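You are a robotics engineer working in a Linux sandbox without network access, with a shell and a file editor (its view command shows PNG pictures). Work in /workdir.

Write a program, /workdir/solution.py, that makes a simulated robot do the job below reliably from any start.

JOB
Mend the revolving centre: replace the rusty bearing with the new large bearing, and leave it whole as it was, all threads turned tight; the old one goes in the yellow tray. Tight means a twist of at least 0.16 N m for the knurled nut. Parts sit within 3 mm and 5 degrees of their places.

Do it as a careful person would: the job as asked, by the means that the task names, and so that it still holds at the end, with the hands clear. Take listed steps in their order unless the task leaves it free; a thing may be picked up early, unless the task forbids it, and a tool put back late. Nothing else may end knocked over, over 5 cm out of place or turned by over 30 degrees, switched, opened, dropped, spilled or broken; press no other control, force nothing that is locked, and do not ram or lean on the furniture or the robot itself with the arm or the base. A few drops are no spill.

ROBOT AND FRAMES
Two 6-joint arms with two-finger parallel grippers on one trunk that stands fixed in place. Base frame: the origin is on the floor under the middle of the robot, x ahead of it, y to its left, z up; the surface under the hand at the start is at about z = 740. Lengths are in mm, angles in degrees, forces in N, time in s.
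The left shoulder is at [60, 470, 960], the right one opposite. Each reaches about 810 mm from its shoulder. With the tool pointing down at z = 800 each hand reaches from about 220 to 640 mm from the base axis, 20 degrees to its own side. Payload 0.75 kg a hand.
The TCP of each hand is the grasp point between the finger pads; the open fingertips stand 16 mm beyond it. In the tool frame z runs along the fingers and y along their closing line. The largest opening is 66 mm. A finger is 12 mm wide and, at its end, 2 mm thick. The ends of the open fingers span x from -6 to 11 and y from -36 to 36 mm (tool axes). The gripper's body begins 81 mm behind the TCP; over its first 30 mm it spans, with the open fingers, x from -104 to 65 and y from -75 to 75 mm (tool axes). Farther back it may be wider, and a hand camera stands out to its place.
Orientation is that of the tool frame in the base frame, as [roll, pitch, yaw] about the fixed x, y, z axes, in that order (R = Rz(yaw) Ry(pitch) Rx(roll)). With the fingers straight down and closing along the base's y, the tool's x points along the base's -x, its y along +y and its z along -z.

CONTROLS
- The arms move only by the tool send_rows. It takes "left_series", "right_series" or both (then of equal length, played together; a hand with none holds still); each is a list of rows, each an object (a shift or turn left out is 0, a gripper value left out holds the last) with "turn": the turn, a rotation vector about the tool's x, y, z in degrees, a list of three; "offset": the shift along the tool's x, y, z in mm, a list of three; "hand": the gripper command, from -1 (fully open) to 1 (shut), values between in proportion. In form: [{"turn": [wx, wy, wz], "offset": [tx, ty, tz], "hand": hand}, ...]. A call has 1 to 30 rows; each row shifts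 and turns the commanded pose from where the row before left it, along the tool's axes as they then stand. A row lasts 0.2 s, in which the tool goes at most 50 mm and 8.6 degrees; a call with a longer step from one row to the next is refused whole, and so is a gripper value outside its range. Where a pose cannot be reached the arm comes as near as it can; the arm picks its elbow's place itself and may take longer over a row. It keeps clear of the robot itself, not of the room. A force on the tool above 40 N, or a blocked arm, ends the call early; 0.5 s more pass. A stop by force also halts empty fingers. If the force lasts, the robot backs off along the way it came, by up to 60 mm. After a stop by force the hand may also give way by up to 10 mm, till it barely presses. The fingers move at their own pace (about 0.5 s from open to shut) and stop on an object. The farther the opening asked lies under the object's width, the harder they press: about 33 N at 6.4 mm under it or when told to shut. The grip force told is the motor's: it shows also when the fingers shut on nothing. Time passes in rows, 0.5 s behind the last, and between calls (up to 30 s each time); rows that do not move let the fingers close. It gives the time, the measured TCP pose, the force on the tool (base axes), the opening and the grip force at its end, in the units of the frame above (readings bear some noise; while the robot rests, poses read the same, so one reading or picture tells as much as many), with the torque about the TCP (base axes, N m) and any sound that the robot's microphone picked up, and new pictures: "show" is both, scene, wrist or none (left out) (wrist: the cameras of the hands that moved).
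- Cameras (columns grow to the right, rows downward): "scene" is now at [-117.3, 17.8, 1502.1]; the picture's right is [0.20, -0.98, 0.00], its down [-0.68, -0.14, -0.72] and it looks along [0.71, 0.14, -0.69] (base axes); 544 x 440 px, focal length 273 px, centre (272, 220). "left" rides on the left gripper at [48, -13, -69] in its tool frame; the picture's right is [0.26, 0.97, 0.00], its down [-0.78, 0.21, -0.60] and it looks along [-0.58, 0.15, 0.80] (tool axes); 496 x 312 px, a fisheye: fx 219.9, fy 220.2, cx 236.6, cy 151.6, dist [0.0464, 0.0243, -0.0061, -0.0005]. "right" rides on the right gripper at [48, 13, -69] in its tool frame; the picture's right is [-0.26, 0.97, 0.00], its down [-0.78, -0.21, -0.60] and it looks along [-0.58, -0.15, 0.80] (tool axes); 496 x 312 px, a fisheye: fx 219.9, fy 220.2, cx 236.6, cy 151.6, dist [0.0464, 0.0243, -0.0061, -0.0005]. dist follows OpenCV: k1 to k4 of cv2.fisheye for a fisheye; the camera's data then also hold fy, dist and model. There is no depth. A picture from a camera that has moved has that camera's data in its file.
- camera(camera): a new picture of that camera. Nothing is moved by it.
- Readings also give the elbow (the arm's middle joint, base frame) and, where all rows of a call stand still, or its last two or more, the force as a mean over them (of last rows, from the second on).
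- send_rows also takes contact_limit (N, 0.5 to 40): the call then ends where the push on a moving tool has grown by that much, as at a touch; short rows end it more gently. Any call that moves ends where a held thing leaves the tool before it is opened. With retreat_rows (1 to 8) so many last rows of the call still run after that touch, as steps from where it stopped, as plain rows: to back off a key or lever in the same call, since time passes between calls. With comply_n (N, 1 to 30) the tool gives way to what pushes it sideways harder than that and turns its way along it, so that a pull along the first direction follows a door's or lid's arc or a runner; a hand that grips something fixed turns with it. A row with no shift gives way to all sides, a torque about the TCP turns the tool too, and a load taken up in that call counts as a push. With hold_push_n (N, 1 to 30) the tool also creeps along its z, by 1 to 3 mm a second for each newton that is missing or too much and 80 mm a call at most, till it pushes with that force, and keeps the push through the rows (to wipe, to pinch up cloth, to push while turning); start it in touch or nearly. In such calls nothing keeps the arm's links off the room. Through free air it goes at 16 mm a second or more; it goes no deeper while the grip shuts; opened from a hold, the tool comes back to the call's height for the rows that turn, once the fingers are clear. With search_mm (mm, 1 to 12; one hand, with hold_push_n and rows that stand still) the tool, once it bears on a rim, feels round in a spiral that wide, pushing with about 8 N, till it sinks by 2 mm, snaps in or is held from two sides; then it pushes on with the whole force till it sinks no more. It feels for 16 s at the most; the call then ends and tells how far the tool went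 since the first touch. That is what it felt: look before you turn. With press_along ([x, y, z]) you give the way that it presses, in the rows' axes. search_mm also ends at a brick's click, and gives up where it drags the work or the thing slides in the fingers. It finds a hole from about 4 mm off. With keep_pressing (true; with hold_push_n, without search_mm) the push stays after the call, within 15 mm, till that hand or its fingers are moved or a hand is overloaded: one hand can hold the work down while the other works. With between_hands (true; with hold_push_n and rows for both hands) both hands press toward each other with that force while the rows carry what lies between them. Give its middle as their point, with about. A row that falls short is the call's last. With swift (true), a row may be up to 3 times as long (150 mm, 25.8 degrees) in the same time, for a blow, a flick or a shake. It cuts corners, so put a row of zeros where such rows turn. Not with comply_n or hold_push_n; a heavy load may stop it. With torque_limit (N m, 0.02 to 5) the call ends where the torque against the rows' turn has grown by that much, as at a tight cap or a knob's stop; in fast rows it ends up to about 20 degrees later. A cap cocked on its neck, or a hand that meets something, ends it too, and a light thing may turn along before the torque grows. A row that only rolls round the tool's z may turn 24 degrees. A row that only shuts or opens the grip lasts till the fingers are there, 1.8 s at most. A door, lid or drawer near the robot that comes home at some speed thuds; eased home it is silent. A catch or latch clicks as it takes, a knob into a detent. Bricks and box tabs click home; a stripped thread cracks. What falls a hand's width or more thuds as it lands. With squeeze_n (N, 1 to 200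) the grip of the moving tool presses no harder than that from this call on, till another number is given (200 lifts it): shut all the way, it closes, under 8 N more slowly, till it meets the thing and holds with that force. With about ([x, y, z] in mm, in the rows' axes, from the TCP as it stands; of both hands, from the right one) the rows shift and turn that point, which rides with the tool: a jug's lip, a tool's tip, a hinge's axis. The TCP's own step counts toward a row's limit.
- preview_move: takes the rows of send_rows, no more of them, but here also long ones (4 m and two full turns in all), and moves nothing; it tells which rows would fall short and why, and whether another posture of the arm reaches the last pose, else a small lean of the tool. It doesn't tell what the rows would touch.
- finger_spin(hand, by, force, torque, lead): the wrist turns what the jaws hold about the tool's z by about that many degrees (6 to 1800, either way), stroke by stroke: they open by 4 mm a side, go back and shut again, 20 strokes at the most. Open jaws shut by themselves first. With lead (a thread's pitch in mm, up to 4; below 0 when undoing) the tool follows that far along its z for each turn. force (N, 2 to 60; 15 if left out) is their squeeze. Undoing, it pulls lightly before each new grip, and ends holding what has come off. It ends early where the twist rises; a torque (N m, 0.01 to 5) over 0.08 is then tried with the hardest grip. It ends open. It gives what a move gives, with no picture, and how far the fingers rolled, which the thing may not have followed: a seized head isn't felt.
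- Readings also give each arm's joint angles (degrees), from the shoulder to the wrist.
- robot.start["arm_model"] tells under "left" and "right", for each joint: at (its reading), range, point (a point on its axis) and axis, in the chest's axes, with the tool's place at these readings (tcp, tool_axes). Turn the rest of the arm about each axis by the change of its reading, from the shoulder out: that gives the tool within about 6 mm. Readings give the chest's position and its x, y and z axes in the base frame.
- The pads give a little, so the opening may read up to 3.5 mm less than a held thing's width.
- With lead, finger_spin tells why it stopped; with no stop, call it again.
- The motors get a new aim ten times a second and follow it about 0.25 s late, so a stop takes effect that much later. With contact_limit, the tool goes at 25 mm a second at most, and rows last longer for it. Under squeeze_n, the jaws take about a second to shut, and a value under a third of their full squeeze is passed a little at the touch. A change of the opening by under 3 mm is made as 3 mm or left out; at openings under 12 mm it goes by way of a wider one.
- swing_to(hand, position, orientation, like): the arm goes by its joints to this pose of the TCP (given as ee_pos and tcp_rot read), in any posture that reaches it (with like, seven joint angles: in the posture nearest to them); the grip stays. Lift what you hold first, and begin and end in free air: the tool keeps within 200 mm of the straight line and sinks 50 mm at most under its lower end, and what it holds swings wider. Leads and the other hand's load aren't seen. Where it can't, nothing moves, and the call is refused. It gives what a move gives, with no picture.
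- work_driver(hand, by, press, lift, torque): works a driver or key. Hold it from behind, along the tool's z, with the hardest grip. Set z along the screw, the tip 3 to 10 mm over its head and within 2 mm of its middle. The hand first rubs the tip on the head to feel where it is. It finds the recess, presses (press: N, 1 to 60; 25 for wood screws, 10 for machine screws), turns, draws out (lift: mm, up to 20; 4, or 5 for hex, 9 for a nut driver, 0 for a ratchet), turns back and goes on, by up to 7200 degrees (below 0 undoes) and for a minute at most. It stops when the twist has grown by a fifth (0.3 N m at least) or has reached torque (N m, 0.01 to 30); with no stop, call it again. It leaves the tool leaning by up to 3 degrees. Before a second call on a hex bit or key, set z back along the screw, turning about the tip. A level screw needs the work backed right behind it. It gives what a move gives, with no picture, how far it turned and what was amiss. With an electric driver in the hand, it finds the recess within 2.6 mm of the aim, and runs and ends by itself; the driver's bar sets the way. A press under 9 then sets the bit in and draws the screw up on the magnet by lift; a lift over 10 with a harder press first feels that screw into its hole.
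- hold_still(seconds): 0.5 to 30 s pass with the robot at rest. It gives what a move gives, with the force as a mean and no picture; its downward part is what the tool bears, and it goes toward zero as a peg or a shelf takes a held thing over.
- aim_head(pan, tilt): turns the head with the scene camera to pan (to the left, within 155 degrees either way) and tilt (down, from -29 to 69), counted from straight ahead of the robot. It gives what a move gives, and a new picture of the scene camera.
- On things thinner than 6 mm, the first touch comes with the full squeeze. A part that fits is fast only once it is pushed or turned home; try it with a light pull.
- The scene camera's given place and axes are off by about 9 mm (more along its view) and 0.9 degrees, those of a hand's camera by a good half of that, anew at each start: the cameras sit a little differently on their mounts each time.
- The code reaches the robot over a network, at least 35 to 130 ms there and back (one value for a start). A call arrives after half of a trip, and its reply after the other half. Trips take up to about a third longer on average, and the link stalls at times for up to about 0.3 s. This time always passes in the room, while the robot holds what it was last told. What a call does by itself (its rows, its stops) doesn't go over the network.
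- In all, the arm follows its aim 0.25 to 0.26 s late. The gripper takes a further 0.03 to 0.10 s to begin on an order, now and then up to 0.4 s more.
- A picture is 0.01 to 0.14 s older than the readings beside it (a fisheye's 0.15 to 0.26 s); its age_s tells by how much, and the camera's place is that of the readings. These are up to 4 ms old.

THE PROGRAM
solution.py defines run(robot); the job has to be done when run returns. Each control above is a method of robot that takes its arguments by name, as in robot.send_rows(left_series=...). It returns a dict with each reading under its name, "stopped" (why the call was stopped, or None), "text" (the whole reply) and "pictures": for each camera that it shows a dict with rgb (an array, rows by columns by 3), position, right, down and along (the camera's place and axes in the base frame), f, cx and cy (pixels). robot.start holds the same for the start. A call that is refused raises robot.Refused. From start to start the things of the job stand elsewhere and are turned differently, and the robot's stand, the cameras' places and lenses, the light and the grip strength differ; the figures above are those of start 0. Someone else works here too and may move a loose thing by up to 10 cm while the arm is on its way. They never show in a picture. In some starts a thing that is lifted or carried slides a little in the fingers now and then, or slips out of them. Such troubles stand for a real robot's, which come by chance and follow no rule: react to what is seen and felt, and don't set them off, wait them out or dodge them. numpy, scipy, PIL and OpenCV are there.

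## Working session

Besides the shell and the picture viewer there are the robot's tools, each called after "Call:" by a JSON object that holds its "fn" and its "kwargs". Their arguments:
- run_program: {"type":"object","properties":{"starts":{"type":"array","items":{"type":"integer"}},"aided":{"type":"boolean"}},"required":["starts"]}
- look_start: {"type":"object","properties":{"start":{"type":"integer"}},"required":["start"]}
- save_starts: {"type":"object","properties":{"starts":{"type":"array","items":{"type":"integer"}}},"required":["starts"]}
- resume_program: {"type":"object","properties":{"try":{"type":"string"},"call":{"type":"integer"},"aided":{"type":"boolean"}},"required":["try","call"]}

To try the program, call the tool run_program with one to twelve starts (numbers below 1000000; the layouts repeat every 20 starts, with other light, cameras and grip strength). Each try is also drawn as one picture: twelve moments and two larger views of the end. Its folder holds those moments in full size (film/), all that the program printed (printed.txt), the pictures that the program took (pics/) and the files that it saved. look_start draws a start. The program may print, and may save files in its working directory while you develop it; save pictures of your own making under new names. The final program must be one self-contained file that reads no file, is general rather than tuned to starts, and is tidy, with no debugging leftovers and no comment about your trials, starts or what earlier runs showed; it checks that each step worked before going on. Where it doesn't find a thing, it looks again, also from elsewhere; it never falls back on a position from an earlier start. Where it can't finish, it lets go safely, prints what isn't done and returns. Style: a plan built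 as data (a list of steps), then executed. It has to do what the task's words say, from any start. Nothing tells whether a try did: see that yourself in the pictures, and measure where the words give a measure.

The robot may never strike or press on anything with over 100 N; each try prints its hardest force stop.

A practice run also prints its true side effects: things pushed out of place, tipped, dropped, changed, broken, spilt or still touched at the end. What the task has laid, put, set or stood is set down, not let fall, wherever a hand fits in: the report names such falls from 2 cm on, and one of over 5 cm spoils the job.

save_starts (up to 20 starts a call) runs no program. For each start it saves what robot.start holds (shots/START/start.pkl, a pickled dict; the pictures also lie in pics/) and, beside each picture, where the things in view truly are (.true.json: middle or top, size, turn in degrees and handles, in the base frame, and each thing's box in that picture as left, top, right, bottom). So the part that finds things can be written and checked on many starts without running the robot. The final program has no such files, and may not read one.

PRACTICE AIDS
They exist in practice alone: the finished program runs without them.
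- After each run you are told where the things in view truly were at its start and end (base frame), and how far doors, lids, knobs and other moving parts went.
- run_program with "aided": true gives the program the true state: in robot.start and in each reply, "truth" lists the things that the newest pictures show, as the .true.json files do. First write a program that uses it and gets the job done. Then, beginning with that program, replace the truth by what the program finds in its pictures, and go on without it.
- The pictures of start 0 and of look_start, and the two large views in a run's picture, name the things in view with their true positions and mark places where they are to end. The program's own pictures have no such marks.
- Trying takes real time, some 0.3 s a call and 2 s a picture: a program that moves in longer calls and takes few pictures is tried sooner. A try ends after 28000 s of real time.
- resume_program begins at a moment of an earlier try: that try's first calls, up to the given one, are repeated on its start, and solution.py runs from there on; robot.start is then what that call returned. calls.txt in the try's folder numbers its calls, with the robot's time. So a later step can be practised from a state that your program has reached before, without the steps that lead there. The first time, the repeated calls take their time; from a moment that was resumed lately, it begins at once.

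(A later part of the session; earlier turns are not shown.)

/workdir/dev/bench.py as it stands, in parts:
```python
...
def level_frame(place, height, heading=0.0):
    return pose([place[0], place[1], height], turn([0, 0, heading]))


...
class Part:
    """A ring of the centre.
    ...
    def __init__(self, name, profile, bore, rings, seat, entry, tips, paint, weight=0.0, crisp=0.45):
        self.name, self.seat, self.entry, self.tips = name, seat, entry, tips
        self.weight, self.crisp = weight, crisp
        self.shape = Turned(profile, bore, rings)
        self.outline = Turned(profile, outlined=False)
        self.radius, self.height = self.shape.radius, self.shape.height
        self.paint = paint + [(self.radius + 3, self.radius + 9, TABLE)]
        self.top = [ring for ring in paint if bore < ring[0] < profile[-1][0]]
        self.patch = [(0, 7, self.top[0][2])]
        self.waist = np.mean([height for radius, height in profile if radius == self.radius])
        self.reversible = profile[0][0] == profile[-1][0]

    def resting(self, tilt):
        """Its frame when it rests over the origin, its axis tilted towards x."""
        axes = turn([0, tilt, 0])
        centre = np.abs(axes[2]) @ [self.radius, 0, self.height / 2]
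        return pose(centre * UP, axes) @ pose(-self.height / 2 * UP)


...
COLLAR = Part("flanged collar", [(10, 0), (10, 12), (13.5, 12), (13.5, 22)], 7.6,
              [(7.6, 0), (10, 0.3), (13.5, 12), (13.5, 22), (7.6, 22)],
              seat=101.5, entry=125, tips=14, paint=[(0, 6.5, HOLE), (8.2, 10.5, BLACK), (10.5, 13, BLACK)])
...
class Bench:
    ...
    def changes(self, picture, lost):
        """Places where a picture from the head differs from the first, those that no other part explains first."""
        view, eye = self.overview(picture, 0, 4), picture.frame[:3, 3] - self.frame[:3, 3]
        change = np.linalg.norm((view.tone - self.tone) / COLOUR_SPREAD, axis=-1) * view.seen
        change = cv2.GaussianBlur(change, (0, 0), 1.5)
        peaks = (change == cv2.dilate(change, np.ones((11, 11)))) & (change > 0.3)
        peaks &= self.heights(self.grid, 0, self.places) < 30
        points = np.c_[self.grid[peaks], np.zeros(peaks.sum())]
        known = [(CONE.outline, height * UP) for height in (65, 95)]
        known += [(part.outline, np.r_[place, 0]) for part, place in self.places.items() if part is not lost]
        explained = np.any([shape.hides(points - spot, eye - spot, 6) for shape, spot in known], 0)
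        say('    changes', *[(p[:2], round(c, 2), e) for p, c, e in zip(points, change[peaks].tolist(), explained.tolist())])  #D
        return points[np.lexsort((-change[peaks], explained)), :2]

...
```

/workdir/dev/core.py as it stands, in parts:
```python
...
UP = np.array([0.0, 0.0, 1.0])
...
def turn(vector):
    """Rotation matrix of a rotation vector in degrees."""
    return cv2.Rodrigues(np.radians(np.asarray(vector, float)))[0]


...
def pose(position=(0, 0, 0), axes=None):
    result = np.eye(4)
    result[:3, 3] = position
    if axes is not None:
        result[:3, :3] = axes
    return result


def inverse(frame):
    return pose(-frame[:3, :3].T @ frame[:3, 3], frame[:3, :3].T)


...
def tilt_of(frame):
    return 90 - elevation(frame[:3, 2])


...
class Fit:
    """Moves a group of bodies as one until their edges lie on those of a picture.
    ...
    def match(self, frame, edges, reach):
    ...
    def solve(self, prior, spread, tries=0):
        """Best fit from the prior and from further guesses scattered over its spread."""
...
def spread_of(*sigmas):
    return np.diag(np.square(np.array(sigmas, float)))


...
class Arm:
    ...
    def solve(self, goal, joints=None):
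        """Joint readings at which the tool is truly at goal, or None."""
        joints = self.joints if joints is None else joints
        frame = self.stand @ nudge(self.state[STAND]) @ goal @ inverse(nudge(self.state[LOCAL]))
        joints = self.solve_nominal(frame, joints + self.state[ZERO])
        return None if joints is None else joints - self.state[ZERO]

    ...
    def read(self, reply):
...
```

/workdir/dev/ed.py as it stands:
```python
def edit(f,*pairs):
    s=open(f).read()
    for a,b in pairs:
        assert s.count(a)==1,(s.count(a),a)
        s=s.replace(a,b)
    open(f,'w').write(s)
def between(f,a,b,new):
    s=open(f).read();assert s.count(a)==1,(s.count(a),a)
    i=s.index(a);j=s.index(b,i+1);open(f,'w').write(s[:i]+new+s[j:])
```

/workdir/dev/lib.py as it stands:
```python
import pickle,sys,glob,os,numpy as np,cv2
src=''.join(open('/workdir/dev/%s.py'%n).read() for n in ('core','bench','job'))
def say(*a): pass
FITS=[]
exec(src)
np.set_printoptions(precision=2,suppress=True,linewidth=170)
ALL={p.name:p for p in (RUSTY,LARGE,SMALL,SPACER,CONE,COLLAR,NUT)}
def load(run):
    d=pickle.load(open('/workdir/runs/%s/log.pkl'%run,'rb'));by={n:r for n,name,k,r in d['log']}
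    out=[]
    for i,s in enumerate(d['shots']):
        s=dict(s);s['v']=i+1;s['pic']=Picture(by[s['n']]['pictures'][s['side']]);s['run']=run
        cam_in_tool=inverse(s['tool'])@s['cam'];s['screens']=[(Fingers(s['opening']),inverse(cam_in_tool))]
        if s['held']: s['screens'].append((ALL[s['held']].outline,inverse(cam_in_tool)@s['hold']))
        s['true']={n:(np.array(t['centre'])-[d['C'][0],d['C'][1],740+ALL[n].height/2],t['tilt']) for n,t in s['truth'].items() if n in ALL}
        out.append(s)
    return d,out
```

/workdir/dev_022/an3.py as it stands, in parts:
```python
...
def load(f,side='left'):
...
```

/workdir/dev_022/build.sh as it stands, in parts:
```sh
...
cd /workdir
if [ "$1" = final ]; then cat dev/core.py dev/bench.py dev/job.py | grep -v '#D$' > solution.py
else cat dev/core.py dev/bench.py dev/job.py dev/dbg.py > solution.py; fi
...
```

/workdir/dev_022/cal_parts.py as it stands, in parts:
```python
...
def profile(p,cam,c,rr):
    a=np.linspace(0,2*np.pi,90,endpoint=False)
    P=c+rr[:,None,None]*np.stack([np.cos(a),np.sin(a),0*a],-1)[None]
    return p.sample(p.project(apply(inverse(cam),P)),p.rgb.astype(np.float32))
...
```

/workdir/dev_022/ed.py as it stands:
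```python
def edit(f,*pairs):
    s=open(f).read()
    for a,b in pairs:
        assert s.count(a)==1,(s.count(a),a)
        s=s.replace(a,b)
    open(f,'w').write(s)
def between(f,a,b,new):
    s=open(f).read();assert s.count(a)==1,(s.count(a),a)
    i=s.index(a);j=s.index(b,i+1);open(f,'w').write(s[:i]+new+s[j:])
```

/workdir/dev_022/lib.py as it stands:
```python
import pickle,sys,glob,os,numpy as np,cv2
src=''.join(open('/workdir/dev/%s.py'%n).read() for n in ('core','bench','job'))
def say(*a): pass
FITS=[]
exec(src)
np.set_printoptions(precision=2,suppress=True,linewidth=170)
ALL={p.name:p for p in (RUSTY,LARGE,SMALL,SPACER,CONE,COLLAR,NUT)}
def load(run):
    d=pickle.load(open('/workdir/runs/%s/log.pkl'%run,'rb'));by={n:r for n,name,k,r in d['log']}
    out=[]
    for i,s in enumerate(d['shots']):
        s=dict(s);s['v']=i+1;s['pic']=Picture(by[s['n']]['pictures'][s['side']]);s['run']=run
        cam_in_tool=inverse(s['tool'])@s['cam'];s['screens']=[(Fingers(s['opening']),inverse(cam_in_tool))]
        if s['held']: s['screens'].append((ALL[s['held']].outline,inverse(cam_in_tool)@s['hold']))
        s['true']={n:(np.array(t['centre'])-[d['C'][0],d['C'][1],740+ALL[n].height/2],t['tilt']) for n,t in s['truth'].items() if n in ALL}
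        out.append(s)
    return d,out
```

```bash
cd /workdir; grep -n "" runs/026_start109/log.txt | cut -c1-200 | grep -v "settle\|twist\|turn \|held " | sed -n 30,190p
```

```text
61:   v17 call 129 t213
62:    scan large bearing 0.26 0.80 [-76.3 -33.8  -0. ] [-76. -33.   0.] t0
63:    strays 0 590
64:   v18 call 132 t216
66:  down flanged collar [ -28.3 -119.3   -0.3] 0 4 [0. 1. 2.]
67:STEP 3 knock call 136 t223 cpu4 [ 0.1 -0.8 -1.7  0.1  0.6  0. ]
68:   v19 call 139 t226
69:    scan large bearing 0.26 0.80 [-76.4 -33.6  -0. ] [-76. -33.   0.] t0
70:    scan knurled nut 0.38 0.86 [-93.9 -86.9  -0. ] [-94. -86.   0.] t0
71:    scan flanged collar 0.09 0.82 [ -27.9 -118.3   -0. ] [ -28. -118.    0.] t0
72:   v20 call 143 t234
73:    again flanged collar 0.76 [ 1.6 -1.2 -0.4 -0.3 -0.8  0. ] [ -27.3 -116.5   -0.4] [ -28. -118.    0.] t0
75:  picked flanged collar right lean 50 op 25.5 [18.2  0.  22.3]
76:   v21 call 153 t256
77:    scan large bearing 0.26 0.78 [-76.5 -33.7   0. ] [-76. -33.   0.] t0
78:    strays 0 476
79:   v22 call 156 t261
81:  down flanged collar [ -42.6 -121.5   13.1] 0 4 [-7. -4.  2.]
82:KNOCKED flanged collar 90
83:   v23 call 165 t278
84:    again flanged collar 0.43 [ 1.5  5.7 -4.3 -0.2 -0.2 -0. ] [ -34.6 -117.8    1. ] [ -35. -116.    1.] t74
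86:  picked flanged collar right lean 140 op 25.5 [11.5  0.   0.9]
87:   v24 call 173 t296
88:    scan large bearing 0.27 0.80 [-76.4 -33.2  -0. ] [-76. -33.   0.] t0
89:    strays 0 666
90:   v25 call 176 t301
92:  down flanged collar [ -30.7 -122.6   21.8] 0 8 [2. 0. 7.]
93:KNOCKED flanged collar 180
94:STEP 4 stand call 181 t311 cpu6 [ 0.1 -1.1 -0.4  0.1  0.1  0.1]
95:   v26 call 184 t316
96:    scan large bearing 0.44 0.35 [ -23.3 -121.1   -0.1] [-76. -33.   0.] t0
97:    scan knurled nut 0.30 0.91 [-141.1  -33.6   -0.1] [-140.  -33.    0.] t0
98:    scan flanged collar 0.20 0.47 [ -27.1 -123.3    0. ] [ -27. -122.    0.] t180
99:    anyhow flanged collar 0.75 least 0.55 [ -26.9 -123.    -0.2] t180 [ -27. -122.    0.] t180
100:   v27 call 188 t325
101:    again flanged collar 0.70 [0.2 0.6 0.3 0.7 0.2 0. ] [ -26.5 -122.7   -0.5] [ -27. -122.    0.] t180
103:  picked flanged collar right lean 140 op 25.5 [11.4  0.   1.4]
104:   v28 call 195 t340
105:    scan knurled nut 0.20 0.85 [-140.6  -33.9   -0.1] [-140.  -33.    0.] t0
106:    strays 0 652
107:   v29 call 198 t348
109:  down flanged collar [-106.9 -104.    13.6] 0 4 [-1. -2.  1.]
110:   v30 call 205 t362
111:    scan knurled nut 0.22 0.85 [-140.8  -33.8   -0.1] [-140.  -33.    0.] t0
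112:    scan flanged collar 0.24 0.39 [ -95.1 -104.3    0. ] [ -96. -104.    3.] t92
113:    changes (array([-132.,  -36.]), 2.15, True) (array([ -84., -104.]), 1.91, False) (array([108.,   0.]), 3.09, True)
114:    search flanged collar [ -84. -104.] [ -96. -104.    3.] t92
115:   v31 call 210 t374
116:    scan knurled nut 0.20 0.85 [-140.6  -33.9   -0.1] [-140.  -33.    0.] t0
117:    scan flanged collar 0.23 0.37 [ -95.3 -105.    -0. ] [ -96. -104.    3.] t92
118:    scan flanged collar 0.43 0.29 [-100.5 -100.9    0. ] [ -96. -104.    3.] t92
119:    blob flanged collar 0.19 [-100. -107.]
120:   v32 call 213 t378
121:    scan large bearing 0.30 0.79 [-75.7 -33.7  -0.1] [-76. -33.   0.] t0
122:    scan flanged collar 0.24 0.36 [ -95.4 -106.4   -0. ] [ -96. -104.    3.] t92
123:    scan flanged collar 0.42 0.27 [-102.5 -103.1    0. ] [ -96. -104.    3.] t92
124:    blob flanged collar 0.19 [-100. -107.]
125:    anyhow flanged collar 0.61 least 0.52 [ -96.  -104.4    2.5] t91 [ -96. -104.    3.] t92
126:   v33 call 217 t386
127:    again flanged collar 0.55 [ 0.6 -0.  -0.2  0.1  0.7 -0. ] [ -96.2 -104.4    1.8] [ -96. -104.    3.] t92
129:  picked flanged collar right lean 50 op 25.5 [16.9  0.  22.1]
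130:   v34 call 226 t403
131:    scan knurled nut 0.20 0.85 [-140.7  -34.    -0.2] [-140.  -33.    0.] t0
132:    strays 0 525
133:   v35 call 229 t411
135:  down flanged collar [ -96.8 -105.7    0.4] 0 4 [ 0. -1.  2.]
136:   v36 call 236 t426
137:    scan knurled nut 0.25 0.87 [-140.7  -33.5   -0.1] [-140.  -33.    0.] t0
138:    scan flanged collar 0.10 0.79 [ -98.1 -104.4   -0. ] [ -98. -104.    0.] t0
139:STOOD flanged collar [ -98. -104.    0.] t0
140:STEP 5 knock call 236 t426 cpu13 [ 0.1 -1.2 -0.3  0.2  0.1 -0.1]
141:   v37 call 239 t429
142:    scan large bearing 0.45 0.83 [-75.9 -34.   -0. ] [-76. -33.   0.] t0
143:    scan knurled nut 0.32 0.82 [-140.5  -34.3   -0.2] [-140.  -33.    0.] t0
144:    scan flanged collar 0.19 0.83 [ -97.7 -105.1   -0.1] [ -98. -104.    0.] t0
145:   v38 call 243 t438
146:    again knurled nut 0.83 [-0.1 -1.2  0.3 -0.4 -0.3  0. ] [-139.5  -33.9    0.1] [-140.  -33.    0.] t0
148:  picked knurled nut right lean 50 op 26.6 [11.6  0.  17.5]
149:   v39 call 251 t454
150:    scan large bearing 0.27 0.80 [-76.4 -33.5  -0. ] [-76. -33.   0.] t0
151:    strays 0 631
152:   v40 call 254 t459
154:  down knurled nut [ -39.8 -122.    13.8] 0 4 [1. 0. 4.]
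155:KNOCKED knurled nut 90
156:STEP 6 stand call 258 t467 cpu14 [ 0.1 -1.2 -0.3  0.2  0.1  0. ]
157:   v41 call 261 t472
158:    scan flanged collar 0.07 0.82 [ -98.1 -104.6   -0.1] [ -98. -104.    0.] t0
159:    scan knurled nut 0.44 0.39 [ -31.4 -114.5    0. ] [ -33. -114.    7.] t90
160:    changes (array([ -84., -108.]), 1.94, True) (array([ -72., -388.]), 0.37, False) (array([ -20., -116.]), 2.27, False) (array([108.,   0.]), 3.06, True)
161:    search knurled nut [ -20. -116.] [ -33. -114.    7.] t90
162:   v42 call 266 t484
163:    scan large bearing 0.33 0.76 [-76.5 -33.8   0. ] [-76. -33.   0.] t0
164:    blob knurled nut 0.37 [ -30. -120.]
165:    anyhow knurled nut 0.83 least 0.52 [ -32.7 -114.4    6.7] t90 [ -33. -114.    7.] t90
166:   v43 call 270 t493
167:    again knurled nut 0.66 [ 0.7 -0.  -1.  -0.4 -0.2 -0. ] [ -31.6 -114.5    6. ] [ -33. -114.    7.] t90
169:    MISS knurled nut 6.7 [ -33. -114.    7.] t90
170:TROUBLE stand the fingers missed the knurled nut
171:   v44 call 279 t512
172:    scan large bearing 0.28 0.83 [-76.2 -33.5   0. ] [-76. -33.   0.] t0
173:    scan knurled nut 0.42 0.40 [ -18.2 -102.5    0.1] [ -20. -102.    7.] t90
174:    changes (array([ -96., -120.]), 1.91, True) (array([ -40., -384.]), 0.33, False) (array([  -8., -104.]), 2.49, False) (array([108.,   0.]), 3.07, True)
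175:    search knurled nut [  -8. -104.] [ -20. -102.    7.] t90
176:   v45 call 284 t524
177:    scan large bearing 0.29 0.81 [-76.2 -33.8  -0. ] [-76. -33.   0.] t0
178:    blob knurled nut 0.42 [ -17. -101.]
179:    anyhow knurled nut 0.78 least 0.52 [ -19.1 -101.8    7. ] t89 [ -20. -102.    7.] t90
180:   v46 call 288 t532
181:    again knurled nut 0.65 [-1.3 -1.  -0.   0.6  0.2  0. ] [ -19.6 -102.7    8.2] [ -20. -102.    7.] t90
183:  picked knurled nut right lean 50 op 26.3 [11.3  0.  16.7]
184:   v47 call 297 t549
185:    scan large bearing 0.26 0.80 [-76.1 -33.8  -0. ] [-76. -33.   0.] t0
186:    strays 0 633
187:   v48 call 300 t557
189:  down knurled nut [ -29.9 -122.3    1.3] 0 4 [-1. -1.  2.]
190:   v49 call 308 t574
191:    scan large bearing 0.28 0.76 [-76.2 -33.5   0. ] [-76. -33.   0.] t0
192:    scan knurled nut 0.34 0.84 [ -30.6 -121.3   -0.2] [ -31. -120.    0.] t0
193:STOOD knurled nut [ -31. -120.    0.] t0
194:STEP 7 take off the cone head call 308 t574 cpu18 [ 0.1 -1.2 -0.5  0.3  0.1 -0. ]
195:   v50 call 312 t580
196:    on spindle cone head 0.70 0.30 [-0.1  0.  65.4] [ 0.  0. 65.] t0
198:  grasp cone head 53.6 [ 1.6  0.  25.9]
203:   v51 call 324 t613
204:    strays 0 743
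205:   v52 call 327 t616
207:  down cone head [  49.1 -137.7    1.4] 0 4 [-2. -2. -0.]
208:STEP 8 knock call 331 t626 cpu20 [ 0.1 -1.2 -0.8  0.1  0.1 -0. ]
209:   v53 call 334 t628
210:    scan cone head 0.17 0.68 [  48.4 -137.9    0.1] [  49. -137.    0.] t0
211:    scan cone head 0.42 0.02 [106.6 -95.1  -0. ] [  49. -137.    0.] t0
212:    anyhow cone head 0.68 least 0.75 [  48.4 -137.9    0.2] t0 [  49. -137.    0.] t0
213:   v54 call 338 t638
214:    again cone head 0.62 [-0.5 -1.3 -0.3  0.1  1.3 -0. ] [  49.7 -137.6   -0.2] [  49. -137.    0.] t0
216:  picked cone head right lean 50 op 53.6 [13.7  0.  18.5]
217:   v55 call 346 t656
218:    strays 0 780
219:   v56 call 349 t662
221:  down cone head [  29.7 -126.8   27.5] 0 4 [-2. -3.  0.]
222:KNOCKED cone head 90
223:STEP 9 stand call 353 t671 cpu22 [ 0.1 -1.2 -0.4  0.4 -0.   0. ]
224:   v57 call 356 t676
225:    scan large bearing 0.23 0.79 [-76.8 -33.6  -0.1] [-76. -33.   0.] t0
226:    scan knurled nut 0.41 0.83 [ -31.3 -121.5   -0. ] [ -31. -120.    0.] t0
227:    scan cone head 0.44 0.18 [  47.1 -126.1   -0. ] [  51. -137.    3.] t90
228:    scan cone head 0.38 0.28 [-54.5 -62.3  -0. ] [  51. -137.    3.] t90
229:    changes (array([ -96., -120.]), 1.9, True) (array([ -20., -124.]), 2.01, True) (array([  48., -136.]), 1.88, False) (array([52.,  0.]), 2.26, True) (array([  84., -152.]), 1.33, False) (array(
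230:    search cone head [  48. -136.] [  51. -137.    3.] t90
231:   v58 call 361 t689
232:    scan cone head 0.43 0.15 [  24.  -129.7    0. ] [  51. -137.    3.] t90
233:    scan cone head 0.42 0.01 [ 125.  -139.8    0. ] [  51. -137.    3.] t90
234:    blob cone head 0.17 [  66. -148.]
235:   v59 call 364 t692
236:    scan cone head 0.44 0.11 [  72.  -135.5    0. ] [  51. -137.    3.] t90
237:    scan cone head 0.42 0.01 [ 125.  -179.3    0. ] [  51. -137.    3.] t90
238:    blob cone head 0.17 [  41. -132.]
239:   v60 call 367 t695
240:    scan large bearing 0.22 0.86 [-76.5 -33.4  -0. ] [-76. -33.   0.] t0
241:    scan knurled nut 0.42 0.85 [ -31.  -121.5   -0. ] [ -31. -120.    0.] t0
242:    scan cone head 0.43 0.14 [  26.1 -125.7   -0. ] [  51. -137.    3.] t90
243:    scan cone head 0.37 0.34 [-55.5 -60.2  -0. ] [  51. -137.    3.] t90
```

```bash
cd /workdir; grep -n "" runs/026_start109/log.txt | cut -c1-170 | grep -v "settle\|twist\|turn \|held \|scan large\|scan knur\|strays\|^[0-9]*:   v" | sed -n '/^243/,$p' | head -90
```

```text
243:    scan cone head 0.37 0.34 [-55.5 -60.2  -0. ] [  51. -137.    3.] t90
244:    blob cone head 0.18 [  65. -139.]
245:    search cone head [  84. -152.] [  51. -137.    3.] t90
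247:    scan cone head 0.42 0.07 [ 107.9 -154.1   -0. ] [  51. -137.    3.] t90
248:    scan cone head 0.42 0.01 [ 137.7 -155.2   -0. ] [  51. -137.    3.] t90
249:    blob cone head 0.22 [  63. -136.]
251:    scan cone head 0.44 0.11 [  71.5 -135.4    0. ] [  51. -137.    3.] t90
252:    scan cone head 0.42 0.01 [ 120.  -164.9    0. ] [  51. -137.    3.] t90
253:    blob cone head 0.18 [  37. -129.]
257:    scan cone head 0.42 0.06 [ 102.7 -134.5    0. ] [  51. -137.    3.] t90
258:    scan cone head 0.42 0.03 [ 90.8 -50.8   0. ] [  51. -137.    3.] t90
259:    blob cone head 0.18 [  65. -139.]
260:    search cone head [104.   0.] [  51. -137.    3.] t90
262:    scan cone head 0.41 0.01 [100. -24.   0.] [  51. -137.    3.] t90
263:    scan cone head 0.41 0.02 [ 96.4 -37.3   0. ] [  51. -137.    3.] t90
264:    blob cone head 0.41 [100. -34.]
266:    scan cone head 0.42 0.01 [105.  -24.1  -0. ] [  51. -137.    3.] t90
267:    scan cone head 0.41 0.01 [ 98.8 -30.9  -0. ] [  51. -137.    3.] t90
268:    blob cone head 0.41 [101. -41.]
269:    anyhow cone head 0.01 least 0.37 [100.8 -40.8  -0. ] t0 [  51. -137.    3.] t90
270:    search cone head [52.  0.] [  51. -137.    3.] t90
272:    scan flanged collar 0.42 0.36 [  34.9 -126.2   -0. ] [-114. -112.    0.] t0
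273:    scan cone head 0.42 0.07 [73.3 -7.6 -0. ] [  51. -137.    3.] t90
274:    scan cone head 0.41 0.12 [ 38.4 -95.3   0. ] [  51. -137.    3.] t90
275:    blob cone head 0.42 [81. -9.]
277:    scan cone head 0.42 0.07 [74.5 -9.2 -0. ] [  51. -137.    3.] t90
278:    scan cone head 0.41 0.01 [ 90.  -18.9   0. ] [  51. -137.    3.] t90
279:    blob cone head 0.41 [100. -29.]
281:    scan cone head 0.44 0.06 [76.5 -6.3 -0. ] [  51. -137.    3.] t90
282:    scan cone head 0.41 0.01 [ 99.  -27.9  -0. ] [  51. -137.    3.] t90
283:    blob cone head 0.41 [103. -24.]
284:    anyhow cone head 0.01 least 0.37 [103.  -23.7   0. ] t0 [  51. -137.    3.] t90
285:    search cone head [ -20. -124.] [  51. -137.    3.] t90
287:    scan flanged collar 0.41 0.84 [-113.8 -112.7   -0. ] [-114. -112.    0.] t0
288:    scan flanged collar 0.37 0.33 [  31.3 -127.9    0.1] [-114. -112.    0.] t0
290:    scan cone head 0.36 0.18 [  11.2 -130.1    0. ] [  51. -137.    3.] t90
291:    blob cone head 0.38 [  14. -132.]
293:    scan cone head 0.37 0.14 [  18.1 -129.2   -0. ] [  51. -137.    3.] t90
294:    blob cone head 0.19 [  48. -126.]
296:    scan cone head 0.40 0.03 [ 110.5 -154.5    0. ] [  51. -137.    3.] t90
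297:    blob cone head 0.18 [  64. -139.]
298:    search cone head [ -96. -120.] [  51. -137.    3.] t90
302:    scan flanged collar 0.06 0.86 [-113.4 -112.6    0. ] [-114. -112.    0.] t0
303:    scan flanged collar 0.38 0.36 [  25.5 -132.5    0.1] [-114. -112.    0.] t0
305:    scan cone head 0.22 0.16 [-112.5 -117.2   -0. ] [  51. -137.    3.] t90
306:    scan cone head 0.29 0.13 [-117.5 -116.3    0. ] [  51. -137.    3.] t90
307:    blob cone head 0.38 [-116. -126.]
310:    scan flanged collar 0.08 0.83 [-113.5 -112.7   -0. ] [-114. -112.    0.] t0
311:    scan flanged collar 0.34 0.40 [  24.  -133.5    0.1] [-114. -112.    0.] t0
313:    scan cone head 0.23 0.17 [-122.1 -116.7   -0. ] [  51. -137.    3.] t90
314:    scan cone head 0.23 0.17 [-122.1 -116.7   -0. ] [  51. -137.    3.] t90
315:    blob cone head 0.33 [-126. -118.]
316:    anyhow cone head 0.32 least 0.37 [-121.  -116.6   11.2] t7 [  51. -137.    3.] t90
317:    search cone head [  49.9 -139.8] [  51. -137.    3.] t90
319:    scan cone head 0.44 0.25 [  62.6 -128.9   -0. ] [  51. -137.    3.] t90
320:    scan cone head 0.43 0.04 [ 110.4 -113.    -0. ] [  51. -137.    3.] t90
321:    blob cone head 0.18 [  63.9 -138.8]
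322:    anyhow cone head 0.42 least 0.37 [  56.8 -131.7    3. ] t88 [  51. -137.    3.] t90
324:    again cone head 0.38 [-0.   1.9 -0.7  0.3  0.1 -0. ] [  57.2 -129.8    3.3] [  51. -137.    3.] t90
326:  picked cone head right lean 50 op 53.6 [13.8  0.  18.9]
331:  down cone head [  48.5 -135.     2. ] 0 4 [-1. -2.  0.]
335:    scan cone head 0.18 0.59 [  50.7 -134.     0.1] [  49. -134.    0.] t0
336:    scan cone head 0.38 0.30 [-54.4 -59.6  -0. ] [  49. -134.    0.] t0
337:    anyhow cone head 0.59 least 0.65 [  50.6 -134.     0.1] t0 [  49. -134.    0.] t0
338:STOOD cone head [  49. -134.    0.] t0
339:STEP 10 take off the small bearing call 431 t798 cpu41 [ 0.1 -1.1 -0.8  0.2  0.2  0.1]
341:    on spindle small bearing 0.77 0.26 [-0.4 -0.4 93.2] [ 0.   0.  92.5] t0
343:  grasp small bearing 30.7 [ 1.4  0.  16.5]
349:    scan flanged collar 0.07 0.83 [-113.7 -112.4   -0.1] [-114. -112.    0.] t0
350:    scan cone head 0.42 0.08 [ 63.3 -56.4  -0.1] [  49. -134.    0.] t0
354:  down small bearing [ -78.9 -169.7    0.8] 0 4 [-0. -1.  1.]
355:STEP 11 take off the brass spacer call 454 t846 cpu42 [ 0.1 -1.4 -0.3  0.3 -0.3 -0.1]
357:    on spindle brass spacer 0.90 0.44 [-0.4 -0.4 77.6] [ 0.   0.  77.5] t0
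359:  grasp brass spacer 21.8 [ 1.8  0.  18.7]
367:    scan flanged collar 0.39 0.82 [-113.1 -113.1   -0. ] [-114. -112.    0.] t0
368:    scan flanged collar 0.42 0.21 [   3.6 -114.8   -0.1] [-114. -112.    0.] t0
370:    scan cone head 0.44 0.64 [  50.6 -135.     0. ] [  49. -134.    0.] t0
371:    scan cone head 0.37 0.19 [-15.1 -95.    0.2] [  49. -134.    0.] t0
375:  down brass spacer [-142.9  -40.7    0.7] 0 4 [-0.  0.  1.]
376:STEP 12 knock call 477 t897 cpu43 [ 0.1 -1.5 -0.3  0.2 -0.3 -0.1]
379:    scan flanged collar 0.23 0.83 [-113.2 -113.4   -0.1] [-114. -112.    0.] t0
381:    scan cone head 0.43 0.15 [ -79.7 -147.8    0. ] [  49. -134.    0.] t0
382:    scan small bearing 0.27 0.85 [ -78.4 -169.4   -0. ] [ -79.  -168.    -0.5] t0
383:    scan brass spacer 0.24 0.81 [-143.5  -40.6   -0.1] [-143.   -39.    -0.5] t0
384:    scan brass spacer 0.43 0.01 [-139.     0.2   -0. ] [-143.   -39.    -0.5] t0
386:    again brass spacer 0.79 [ 1.3 -1.5 -1.3 -0.6 -0.3 -0. ] [-142.9  -38.7   -1.3] [-143.   -39.    -0.5] t0
388:  picked brass spacer right lean 50 op 21.8 [11.2  0.  17.7]
391:    scan flanged collar 0.34 0.80 [-113.  -113.4   -0. ] [-114. -112.    0.] t0
392:    scan flanged collar 0.43 0.19 [   6.6 -111.    -0. ] [-114. -112.    0.] t0
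394:    scan cone head 0.38 0.19 [ -18.8 -100.     0.2] [  49. -134.    0.] t0
```

```bash
cd /workdir; for s in 100 104 112; do echo == $s; grep -n "TROUBLE\|STOOD\|KNOCK\|MISS\|anyhow\|again\|STOP\|GRIP" runs/026_start$s/log.txt | cut -c1-150 | head -32; done
```

```text
== 100
78:    again flanged collar 0.78 [ 2.1  1.1 -1.5  0.3 -0.9  0. ] [-132.2   17.3   -1.5] [-133.   14.    0.] t0
88:KNOCKED flanged collar 90
90:    again flanged collar 0.75 [-0.1  2.6  1.9 -0.3  0.5  0. ] [-134.    12.4    2.6] [-135.   12.    3.] t91
100:KNOCKED flanged collar 180
105:    anyhow flanged collar 0.73 least 0.54 [-138.    15.4   -0.2] t180 [-138.   14.    0.] t180
107:    again flanged collar 0.72 [ 1.2 -0.4  1.5 -0.5  1.   0. ] [-137.2   16.5   -1.7] [-138.   14.    0.] t180
136:    anyhow flanged collar 0.54 least 0.52 [-147.1   23.     2.6] t90 [-150.   24.    1.] t74
138:    again flanged collar 0.32 [ 2.2 -0.7  0.7  0.2  0.   0. ] [-146.1   23.3    0.4] [-150.   24.    1.] t74
139:TROUBLE stand the flanged collar is no longer where it was
159:    anyhow flanged collar 0.54 least 0.52 [-147.4   23.1    2.6] t90 [-150.   24.    1.] t74
161:    again flanged collar 0.31 [ 2.1 -0.7  0.9  0.3 -0.   0. ] [-146.3   23.6    0.5] [-150.   24.    1.] t74
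162:TROUBLE stand the flanged collar is no longer where it was
183:    anyhow flanged collar 0.52 least 0.52 [-147.2   23.2    2.6] t90 [-150.   24.    1.] t74
198:    anyhow flanged collar 0.50 least 0.52 [-147.2   23.3    2.5] t91 [-150.   24.    1.] t74
209:    anyhow flanged collar 0.58 least 0.52 [37.8 46.2 32.3] t53 [-150.   24.    1.] t74
211:    again flanged collar 0.20 [ 0.   0.4  0.5  0.  -0.1  0. ] [38.4 46.5 32.4] [-150.   24.    1.] t74
212:TROUBLE stand the flanged collar is no longer where it was
230:    anyhow flanged collar 0.50 least 0.52 [-148.7   27.     2.4] t90 [-150.   24.    1.] t74
239:    anyhow flanged collar 0.44 least 0.52 [23.4 52.7 18.8] t77 [-150.   24.    1.] t74
251:    anyhow flanged collar 0.42 least 0.52 [22.2 53.1 17.9] t72 [-150.   24.    1.] t74
262:    anyhow flanged collar 0.57 least 0.52 [ 29.9 -50.   25.5] t52 [-150.   24.    1.] t74
263:TROUBLE stand no hand gets at the fallen flanged collar
== 104
76:    again flanged collar 0.71 [ 1.4 -0.1 -0.4  0.1 -0.  -0. ] [-122.6   24.2   -0.4] [-123.   26.    0.] t0
77:    STOP a row fell short [ 1. -1.  0.]
78:TROUBLE knock the arm was stopped: a row fell short
84:    again flanged collar 0.73 [ 1.5 -0.6 -0.3 -0.1 -0.3 -0. ] [-121.9   23.1   -0.3] [-122.   25.    0.] t0
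85:    STOP a row fell short [ 2. -2.  1.]
86:TROUBLE knock the arm was stopped: a row fell short
92:    again flanged collar 0.71 [ 1.2 -0.5 -0.4  0.  -0.1 -0. ] [-121.5   22.3   -0.4] [-122.   24.    0.] t0
93:    STOP a row fell short [ 1. -2.  0.]
94:TROUBLE knock the arm was stopped: a row fell short
101:    again flanged collar 0.71 [ 1.2 -0.3 -0.5  0.  -0.1  0. ] [-121.3   22.4   -0.4] [-122.   24.    0.] t0
102:    STOP a row fell short [ 1. -2.  0.]
103:TROUBLE knock the arm was stopped: a row fell short
== 112
76:    again flanged collar 0.79 [ 0.6 -1.4 -0.9  0.  -1.   0. ] [-98.2 114.8  -0.9] [-102.  113.    0.] t0
85:KNOCKED flanged collar 90
87:    again flanged collar 0.78 [ 1.3 -0.9  0.7 -0.1  0.1  0. ] [-100.8  115.7    1.2] [-103.  114.    2.] t90
96:KNOCKED flanged collar 180
101:    anyhow flanged collar 0.73 least 0.61 [-101.6  115.4   -0.2] t180 [-104.  113.    0.] t180
103:    again flanged collar 0.68 [ 0.4  0.2  1.1  0.   0.6 -0. ] [-102.   115.3   -1.3] [-104.  113.    0.] t180
120:    anyhow flanged collar 0.45 least 0.52 [-98.4 123.8   2.5] t90 [-102.  120.    1.] t74
135:    anyhow flanged collar 0.49 least 0.52 [-98.4 123.5   2.4] t90 [-102.  120.    1.] t74
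146:    anyhow flanged collar 0.48 least 0.52 [19.7 50.4 17.5] t64 [-102.  120.    1.] t74
153:    anyhow flanged collar 0.51 least 0.52 [ 20.5 -40.7  19.3] t72 [-102.  120.    1.] t74
164:TROUBLE stand the flanged collar is not to be found
174:    anyhow flanged collar 0.51 least 0.52 [-95.3 121.4   2.6] t90 [-102.  120.    1.] t74
189:    anyhow flanged collar 0.51 least 0.52 [-95.8 121.2   2.6] t90 [-102.  120.    1.] t74
200:    anyhow flanged collar 0.40 least 0.52 [25.8 45.3 20.8] t80 [-102.  120.    1.] t74
206:    anyhow flanged collar 0.60 least 0.52 [ 21.7 -40.8  18.4] t74 [-102.  120.    1.] t74
207:TROUBLE stand no hand gets at the fallen flanged collar
214:    anyhow flanged collar 0.51 least 0.52 [-99.1 123.9   2.4] t90 [-102.  120.    1.] t74
227:    anyhow flanged collar 0.51 least 0.52 [ 20.9 -41.5  19.4] t72 [-102.  120.    1.] t74
237:    anyhow flanged collar 0.41 least 0.52 [22.4 52.4 18.3] t68 [-102.  120.    1.] t74
244:    anyhow flanged collar 0.38 least 0.52 [ 26.4 -42.   21.2] t47 [-102.  120.    1.] t74
255:TROUBLE stand the flanged collar is not to be found
264:    anyhow flanged collar 0.48 least 0.52 [-98.  123.7   2.5] t90 [-102.  120.    1.] t74
277:    anyhow flanged collar 0.54 least 0.52 [ 21.2 -42.2  19.5] t74 [-102.  120.    1.] t74
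278:TROUBLE stand no hand gets at the fallen flanged collar
```

```bash
cd /workdir; grep -n "" runs/026_start109/log.txt | cut -c1-170 | grep  "TROUBLE\|STOOD\|KNOCK\|MISS\|anyhow\|again\|STOP\|GRIP\|blob\|search\|picked\|down\|STEP" | awk -F: '$1>394' | head -60; python3 - <<'E'
import pickle
d=pickle.load(open('/workdir/runs/026_start104/log.pkl','rb'))
import numpy as np
np.set_printoptions(precision=1,suppress=True,linewidth=170)
for n,name,k,r in d['log']:
    if r.get('stopped') or False: print(n,r['stopped'])
print([ (n,name,len(k.get('left_series',[])),r['left_joint angles'],r['left_ee_pos'],r['left_elbow']) for n,name,k,r in d['log'][-75:] if 'left_ee_pos' in r][:0])
E
grep -n -i -m3 "out of reach" -r runs/026_start104/calls.txt | cut -c1-600; sed -n 70,79p runs/026_start104/log.txt
```

```text
398:  down brass spacer [-148.2  -37.    10. ] 0 8 [-2. -3.  4.]
399:KNOCKED brass spacer 90
400:STEP 13 stand call 501 t945 cpu46 [ 0.1 -1.2 -0.2  0.3 -0.  -0.1]
412:    search brass spacer [-132.  -44.] [-141.   -40.     4.5] t90
420:    blob brass spacer 0.43 [-142.  -41.]
421:    anyhow brass spacer 0.67 least 0.52 [-140.9  -41.6    3.7] t89 [-141.   -40.     4.5] t90
423:    again brass spacer 0.60 [ 1.  -0.  -0.5 -0.3  0.4 -0. ] [-141.3  -41.2    2.7] [-141.   -40.     4.5] t90
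425:  picked brass spacer right lean 50 op 21.8 [10.6  0.  17.4]
432:  down brass spacer [-142.7 -171.2    0.1] 0 4 [ 1. -1.  4.]
442:STOOD brass spacer [-142.  -171.    -0.5] t0
443:STEP 14 knock call 533 t1016 cpu51 [ 0.1 -1.1 -0.4  0.2  0.1 -0. ]
452:    again small bearing 0.66 [ 0.5 -0.4  0.7  0.  -0.  -0. ] [ -78.2 -168.6    0.5] [ -79.  -168.    -0.5] t0
454:  picked small bearing right lean 50 op 30.7 [10.1  0.  16.5]
466:  down small bearing [-164.1  -56.6   16.3] 0 4 [-3. -2.  3.]
467:KNOCKED small bearing 90
468:STEP 15 stand call 556 t1059 cpu53 [ 0.1 -1.2 -0.2  0.2  0.  -0.2]
475:    search small bearing [-152.  -64.] [-160.   -56.    11.5] t90
483:    blob small bearing 0.27 [-154.  -54.]
484:    anyhow small bearing 0.46 least 0.52 [-155.2  -54.3   11.4] t94 [-160.   -56.    11.5] t90
485:    search small bearing [108.   0.] [-160.   -56.    11.5] t90
488:    blob small bearing 0.51 [117. -12.]
489:    search small bearing [ -20. -124.] [-160.   -56.    11.5] t90
497:    blob small bearing 0.52 [  -5. -151.]
498:    search small bearing [ -96. -120.] [-160.   -56.    11.5] t90
504:    blob small bearing 0.52 [-106. -149.]
505:    search small bearing [-132. -176.] [-160.   -56.    11.5] t90
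512:    blob small bearing 0.51 [-138. -192.]
513:    search small bearing [  92. -144.] [-160.   -56.    11.5] t90
517:    blob small bearing 0.42 [  62. -159.]
522:    blob small bearing 0.45 [  62. -159.]
523:    anyhow small bearing 0.35 least 0.52 [  59.4 -146.9   11.5] t90 [-160.   -56.    11.5] t90
524:    search small bearing [56.  8.] [-160.   -56.    11.5] t90
527:    blob small bearing 0.52 [ 60. -26.]
528:    search small bearing [  48. -116.] [-160.   -56.    11.5] t90
534:    blob small bearing 0.37 [  82. -124.]
538:    blob small bearing 0.31 [  72. -152.]
542:    blob small bearing 0.40 [  69. -154.]
543:    anyhow small bearing 0.33 least 0.52 [  62.6 -143.    11.5] t90 [-160.   -56.    11.5] t90
544:    search small bearing [-160.3  -59. ] [-160.   -56.    11.5] t90
551:    blob small bearing 0.25 [-154.3  -50. ]
552:    anyhow small bearing 0.68 least 0.52 [-156.4  -51.4   11.4] t89 [-160.   -56.    11.5] t90
554:    again small bearing 0.39 [-0.4 -0.8 -0.4  0.1  0.3  0. ] [-157.2  -51.9   11.7] [-160.   -56.    11.5] t90
555:TROUBLE stand the small bearing is no longer where it was
563:    search small bearing [-152.  -60.] [-160.   -56.    11.5] t90
572:    blob small bearing 0.27 [-154.  -53.]
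573:    anyhow small bearing 0.64 least 0.52 [-155.2  -51.2   11.5] t92 [-160.   -56.    11.5] t90
575:    again small bearing 0.39 [-0.3 -3.6 -1.6 -0.   0.8  0. ] [-158.3  -53.5   11.7] [-160.   -56.    11.5] t90
576:TROUBLE stand the small bearing is no longer where it was
584:    search small bearing [-152.  -60.] [-160.   -56.    11.5] t90
592:    blob small bearing 0.28 [-154.  -55.]
593:    anyhow small bearing 0.44 least 0.52 [-156.9  -51.1   11.4] t90 [-160.   -56.    11.5] t90
594:    search small bearing [ -20. -316.] [-160.   -56.    11.5] t90
598:    blob small bearing 0.52 [  14. -317.]
599:    search small bearing [108.   0.] [-160.   -56.    11.5] t90
602:    blob small bearing 0.52 [117. -11.]
603:    search small bearing [ -20. -124.] [-160.   -56.    11.5] t90
611:    blob small bearing 0.53 [ -16. -158.]
612:    search small bearing [ -96. -120.] [-160.   -56.    11.5] t90
618:    blob small bearing 0.53 [ -81. -151.]
619:    search small bearing [-132. -176.] [-160.   -56.    11.5] t90
[]
STEP 3 knock call 132 t207 cpu6 [-0.  -1.1 -0.7 -0.   0.   0. ]
   v19 call 135 t209
    scan large bearing 0.29 0.87 [-66.8  15.4   0. ] [-66.  17.   0.] t0
    scan knurled nut 0.20 0.79 [-91.   87.6  -0.1] [-89.  89.   0.] t0
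    scan flanged collar 0.11 0.77 [-124.    23.9   -0. ] [-123.   26.    0.] t0
   v20 call 140 t219
    again flanged collar 0.71 [ 1.4 -0.1 -0.4  0.1 -0.  -0. ] [-122.6   24.2   -0.4] [-123.   26.    0.] t0
    STOP a row fell short [ 1. -1.  0.]
TROUBLE knock the arm was stopped: a row fell short
   v21 call 149 t234
```

```bash
cd /workdir; python3 - <<'E'
import pickle
import numpy as np
np.set_printoptions(precision=1,suppress=True,linewidth=170)
d=pickle.load(open('/workdir/runs/026_start104/log.pkl','rb'))
for n,name,k,r in d['log']:
    if 137<=n<=144 and 'left_ee_pos' in r: print(n,name,len(k.get('left_series',[])),r['stopped'],r['left_joint angles'],r['left_ee_pos'],r['left_tcp_rot'],r['left_elbow'],r['right_ee_pos'])
print(d['start']['arm_model']['left'])
E
sed -n 139,143p runs/026_start104/calls.txt | cut -c1-300; grep -n -i "reach\|itself" runs/026_start104/printed.txt | head
```

```text
137 send_rows 30 None [72.8, 32.3, 0.0, 115.7, -61.5, 59.3, 143.7] [308.7, 176.8, 797.1] [-178.2, 49.5, -154.6] [121.9, 269.0, 1182.2] [309.5, -430.1, 1043.9]
138 send_rows 2 None [72.8, 32.3, 0.0, 115.7, -61.5, 59.3, 143.8] [308.7, 176.7, 797.1] [-178.2, 49.5, -154.5] [121.9, 269.0, 1182.2] [309.5, -430.1, 1043.9]
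139 send_rows 1 None [72.8, 32.3, 0.0, 115.7, -61.5, 59.3, 143.8] [308.7, 176.7, 797.1] [-178.2, 49.5, -154.5] [121.9, 269.0, 1182.2] [309.5, -430.1, 1043.9]
141 send_rows 8 None [72.8, 36.1, 0.0, 115.2, -63.4, 57.6, 146.8] [308.5, 176.5, 773.8] [-178.6, 49.4, -155.3] [126.0, 255.1, 1167.0] [309.5, -430.1, 1043.9]
142 send_rows 8 None [73.5, 33.9, 0.0, 121.5, -75.5, 53.2, 148.1] [309.1, 173.4, 777.7] [179.2, 51.1, -169.6] [120.9, 262.1, 1176.0] [309.5, -430.1, 1043.9]
143 send_rows 1 None [73.5, 33.9, 0.0, 121.5, -75.5, 53.1, 148.1] [309.1, 173.4, 777.6] [179.2, 51.1, -169.6] [120.9, 262.1, 1176.0] [309.5, -430.1, 1043.9]
144 send_rows 1 None [73.5, 33.8, 0.0, 121.5, -75.5, 53.1, 148.1] [309.1, 173.5, 777.6] [179.2, 51.1, -169.6] [120.9, 262.1, 1176.0] [309.5, -430.1, 1043.9]
{'at': [49.4, 3.43, 0.01, 74.2, 0.07, 103.61, 49.19], 'range': [[-175.0, 175.0], [-104.0, 70.0], [0.0, 0.0], [2.0, 178.0], [-175.0, 175.0], [-105.0, 126.0], [-175.0, 175.0]], 'point': [[60.0, 470.0, -48.1], [60.0, 470.0, 0.0], [60.0, 470.0, 0.0], [110.4, 411.2, 295.9], [237.5, 262.9, 338.7], [301.1, 188.7, 360.2], [299.5, 190.4, 255.4]], 'axis': [[0.0, 0.0, -1.0], [0.7593, 0.6508, 0.0], [0.0, 0.0, 0.0], [0.7593, 0.6508, 0.0], [-0.6357, 0.7416, -0.2142], [0.7594, 0.6506, -0.0012], [0.0151, -0.0157, 0.9998]], 'slides': [False, False, False, False, False, False, False], 'tcp': [298.1, 191.9, 160.5], 'tool_axes': [[-0.9999, 0.003, 0.0143], [0.0033, 0.9999, 0.0156], [-0.0143, 0.0157, -0.9998]]}
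139 218.8 s send_rows
140 218.9 s camera
141 221.3 s send_rows
142 222.9 s send_rows
143 223.7 s send_rows
```

```bash
cd /workdir
python3 - <<'E'
import sys;sys.path.insert(0,'dev')
from ed import *
edit('dev/bench.py',
('''        self.waist = np.mean([height for radius, height in profile if radius == self.radius])
''','''        widest = [height for radius, height in profile if radius == self.radius]
        self.waist = np.mean(widest)
        self.lying = {90.0, 90 - np.degrees(np.arctan2(self.radius - profile[0][0], widest[0]))}
'''),
('''        axes = turn([0, tilt, 0])
        centre = np.abs(axes[2]) @ [self.radius, 0, self.height / 2]
        return pose(centre * UP, axes) @ pose(-self.height / 2 * UP)
''','''        axes = turn([0, tilt, 0])
        centre = -((self.shape.profile - [0, self.height / 2]) @ axes[2, ::2]).min()
        return pose(centre * UP, axes) @ pose(-self.height / 2 * UP)
'''),
('(change > 0.3)','(change > 0.45)'))
E
grep -h "changes" runs/026_*/log.txt runs/023_*/log.txt | cut -c1-400 | grep -o ", [0-9.]*, \(True\|False\)" | awk -F, '{print int($2*5)/5}' | sort -n | uniq -c
cat > dev/an10.py <<'E'
exec(open('/workdir/dev/lib.py').read())
import time
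def best(s,part,place,sp,tries,tilts):
    camera,centre=inverse(s['cam']),pose(part.height/2*UP)
    fit=Fit(s['pic'],[(part.shape,inverse(centre))],s['screens'])
    f=max((fit.solve(camera@level_frame(place,0,h)@part.resting(t)@centre,spread_of(0.6,sp,sp,9,1,0.01),tries) for t in tilts for h in range(0,360,30)),key=lambda f:f.share*(f.weight>20))
    fr=s['cam']@f.frame
    return '%.2f %s t%.0f'%(f.share,(fr[:3,3]-part.height/2*UP).round(0),tilt_of(fr))
import re
for run in ('026_start100','026_start109','026_start112'):
    d,S=load(run);v=0;n=0
    for l in open('/workdir/runs/%s/log.txt'%run):
        m=re.match(r'   v(\d+)',l)
        if m: v=int(m.group(1))
        m=re.match(r'    blob (.*) (\d\.\d\d) \[(.*)\]',l)
        if m and v<=len(S):
            part=ALL[m.group(1)];place=np.array(m.group(3).split(),float);s=S[v-1]
            if part.name not in s['true'] or np.linalg.norm(s['true'][part.name][0][:2]-place)>35: continue
            n+=1
            if part is COLLAR and n>4: continue
            t=time.time()
            print(run[-3:],v,part.name[:6],place,'true',*s['true'][part.name],'|',best(s,part,place,3,2,part.lying),'|',best(s,part,place,part.radius/3,3,part.lying),'%.1f'%(time.time()-t),flush=True)
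E
python3 dev/an10.py
```

```text
      3 0.2
      9 1
      2 1.2
      5 1.4
      9 1.6
     19 1.8
      7 2
      7 2.2
      4 2.4
      5 2.8
      8 3
100 32 flange [-151.   27.] true [-150.   24.    1.] 74 | 0.62 [-150.   26.    2.] t74 | 0.62 [-150.   25.    2.] t74 4.3
100 33 flange [-152.   27.] true [-150.   24.    1.] 74 | 0.69 [-149.   26.    1.] t74 | 0.68 [-149.   26.    1.] t74 4.2
100 36 flange [-151.   27.] true [-150.   24.    1.] 74 | 0.63 [-150.   25.    2.] t74 | 0.63 [-150.   25.    2.] t74 4.2
100 37 flange [-152.   27.] true [-150.   24.    1.] 74 | 0.68 [-150.   26.    1.] t74 | 0.67 [-150.   26.    1.] t74 4.2
109 31 flange [-100. -107.] true [ -96. -104.    3.] 92 | 0.59 [ -96. -105.    2.] t91 | 0.59 [ -96. -105.    2.] t91 3.7
109 32 flange [-100. -107.] true [ -96. -104.    3.] 92 | 0.61 [ -96. -104.    2.] t91 | 0.61 [ -96. -104.    2.] t91 3.8
109 42 knurle [ -30. -120.] true [ -33. -114.    7.] 90 | 0.83 [ -33. -114.    7.] t90 | 0.83 [ -33. -114.    7.] t90 1.2
109 45 knurle [ -17. -101.] true [ -20. -102.    7.] 90 | 0.78 [ -19. -102.    7.] t89 | 0.82 [ -20. -103.    7.] t89 1.3
109 58 cone h [  66. -148.] true [  51. -137.    3.] 90 | 0.29 [  56. -144.    3.] t90 | 0.37 [  53. -128.    3.] t91 1.6
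109 59 cone h [  41. -132.] true [  51. -137.    3.] 90 | 0.60 [  52. -137.    3.] t90 | 0.45 [  54. -134.    3.] t90 1.7
109 60 cone h [  65. -139.] true [  51. -137.    3.] 90 | 0.45 [  57. -131.    3.] t88 | 0.45 [  57. -131.    3.] t88 1.6
109 61 cone h [  63. -136.] true [  51. -137.    3.] 90 | 0.38 [  61. -130.    3.] t89 | 0.38 [  61. -130.    3.] t89 1.8
109 62 cone h [  37. -129.] true [  51. -137.    3.] 90 | 0.43 [  46. -124.    3.] t92 | 0.65 [  52. -137.    3.] t91 1.7
109 63 cone h [  65. -139.] true [  51. -137.    3.] 90 | 0.46 [  58. -132.    3.] t87 | 0.46 [  58. -131.    3.] t87 1.7
109 70 cone h [  48. -126.] true [  51. -137.    3.] 90 | 0.39 [  54. -133.    3.] t89 | 0.39 [  54. -133.    3.] t89 1.7
109 71 cone h [  64. -139.] true [  51. -137.    3.] 90 | 0.38 [  59. -130.    3.] t91 | 0.42 [  52. -126.    3.] t92 1.6
109 74 cone h [  63.9 -138.8] true [  51. -137.    3.] 90 | 0.43 [  56. -132.    3.] t88 | 0.41 [  60. -127.    3.] t88 1.7
109 90 brass  [-142.  -41.] true [-141.   -40.     4.5] 90 | 0.67 [-141.  -42.    4.] t89 | 0.67 [-141.  -42.    4.] t89 1.6
109 100 small  [-154.  -54.] true [-160.   -56.    11.5] 90 | 0.46 [-155.  -54.   11.] t94 | 0.48 [-158.  -58.   11.] t93 1.6
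109 111 small  [-154.3  -50. ] true [-160.   -56.    11.5] 90 | 0.71 [-157.  -52.   11.] t89 | 0.74 [-157.  -53.   11.] t89 1.6
109 114 small  [-154.  -53.] true [-160.   -56.    11.5] 90 | 0.64 [-155.  -51.   12.] t92 | 0.74 [-158.  -57.   11.] t92 1.7
109 117 small  [-154.  -55.] true [-160.   -56.    11.5] 90 | 0.44 [-157.  -51.   11.] t90 | 0.40 [-156.  -50.   11.] t91 1.6
109 129 small  [-150.2  -54.2] true [-160.   -56.    11.5] 90 | 0.45 [-157.  -51.   11.] t89 | 0.46 [-158.  -53.   11.] t90 1.7
109 137 small  [-156.  -50.] true [-160.   -56.    11.5] 90 | 0.59 [-156.  -51.   12.] t91 | 0.64 [-167.  -49.   11.] t94 1.6
112 32 flange [-99. 123.] true [-102.  120.    1.] 74 | 0.63 [-99. 122.   2.] t74 | 0.63 [-99. 122.   2.] t74 3.7
112 35 flange [-98.7 122.4] true [-102.  120.    1.] 74 | 0.66 [-99. 122.   1.] t74 | 0.66 [-99. 122.   1.] t74 3.7
112 45 flange [-99. 122.] true [-102.  120.    1.] 74 | 0.72 [-99. 122.   1.] t74 | 0.72 [-99. 122.   1.] t74 3.8
112 48 flange [-98.7 122.4] true [-102.  120.    1.] 74 | 0.68 [-99. 122.   1.] t74 | 0.68 [-99. 122.   1.] t74 3.8
```

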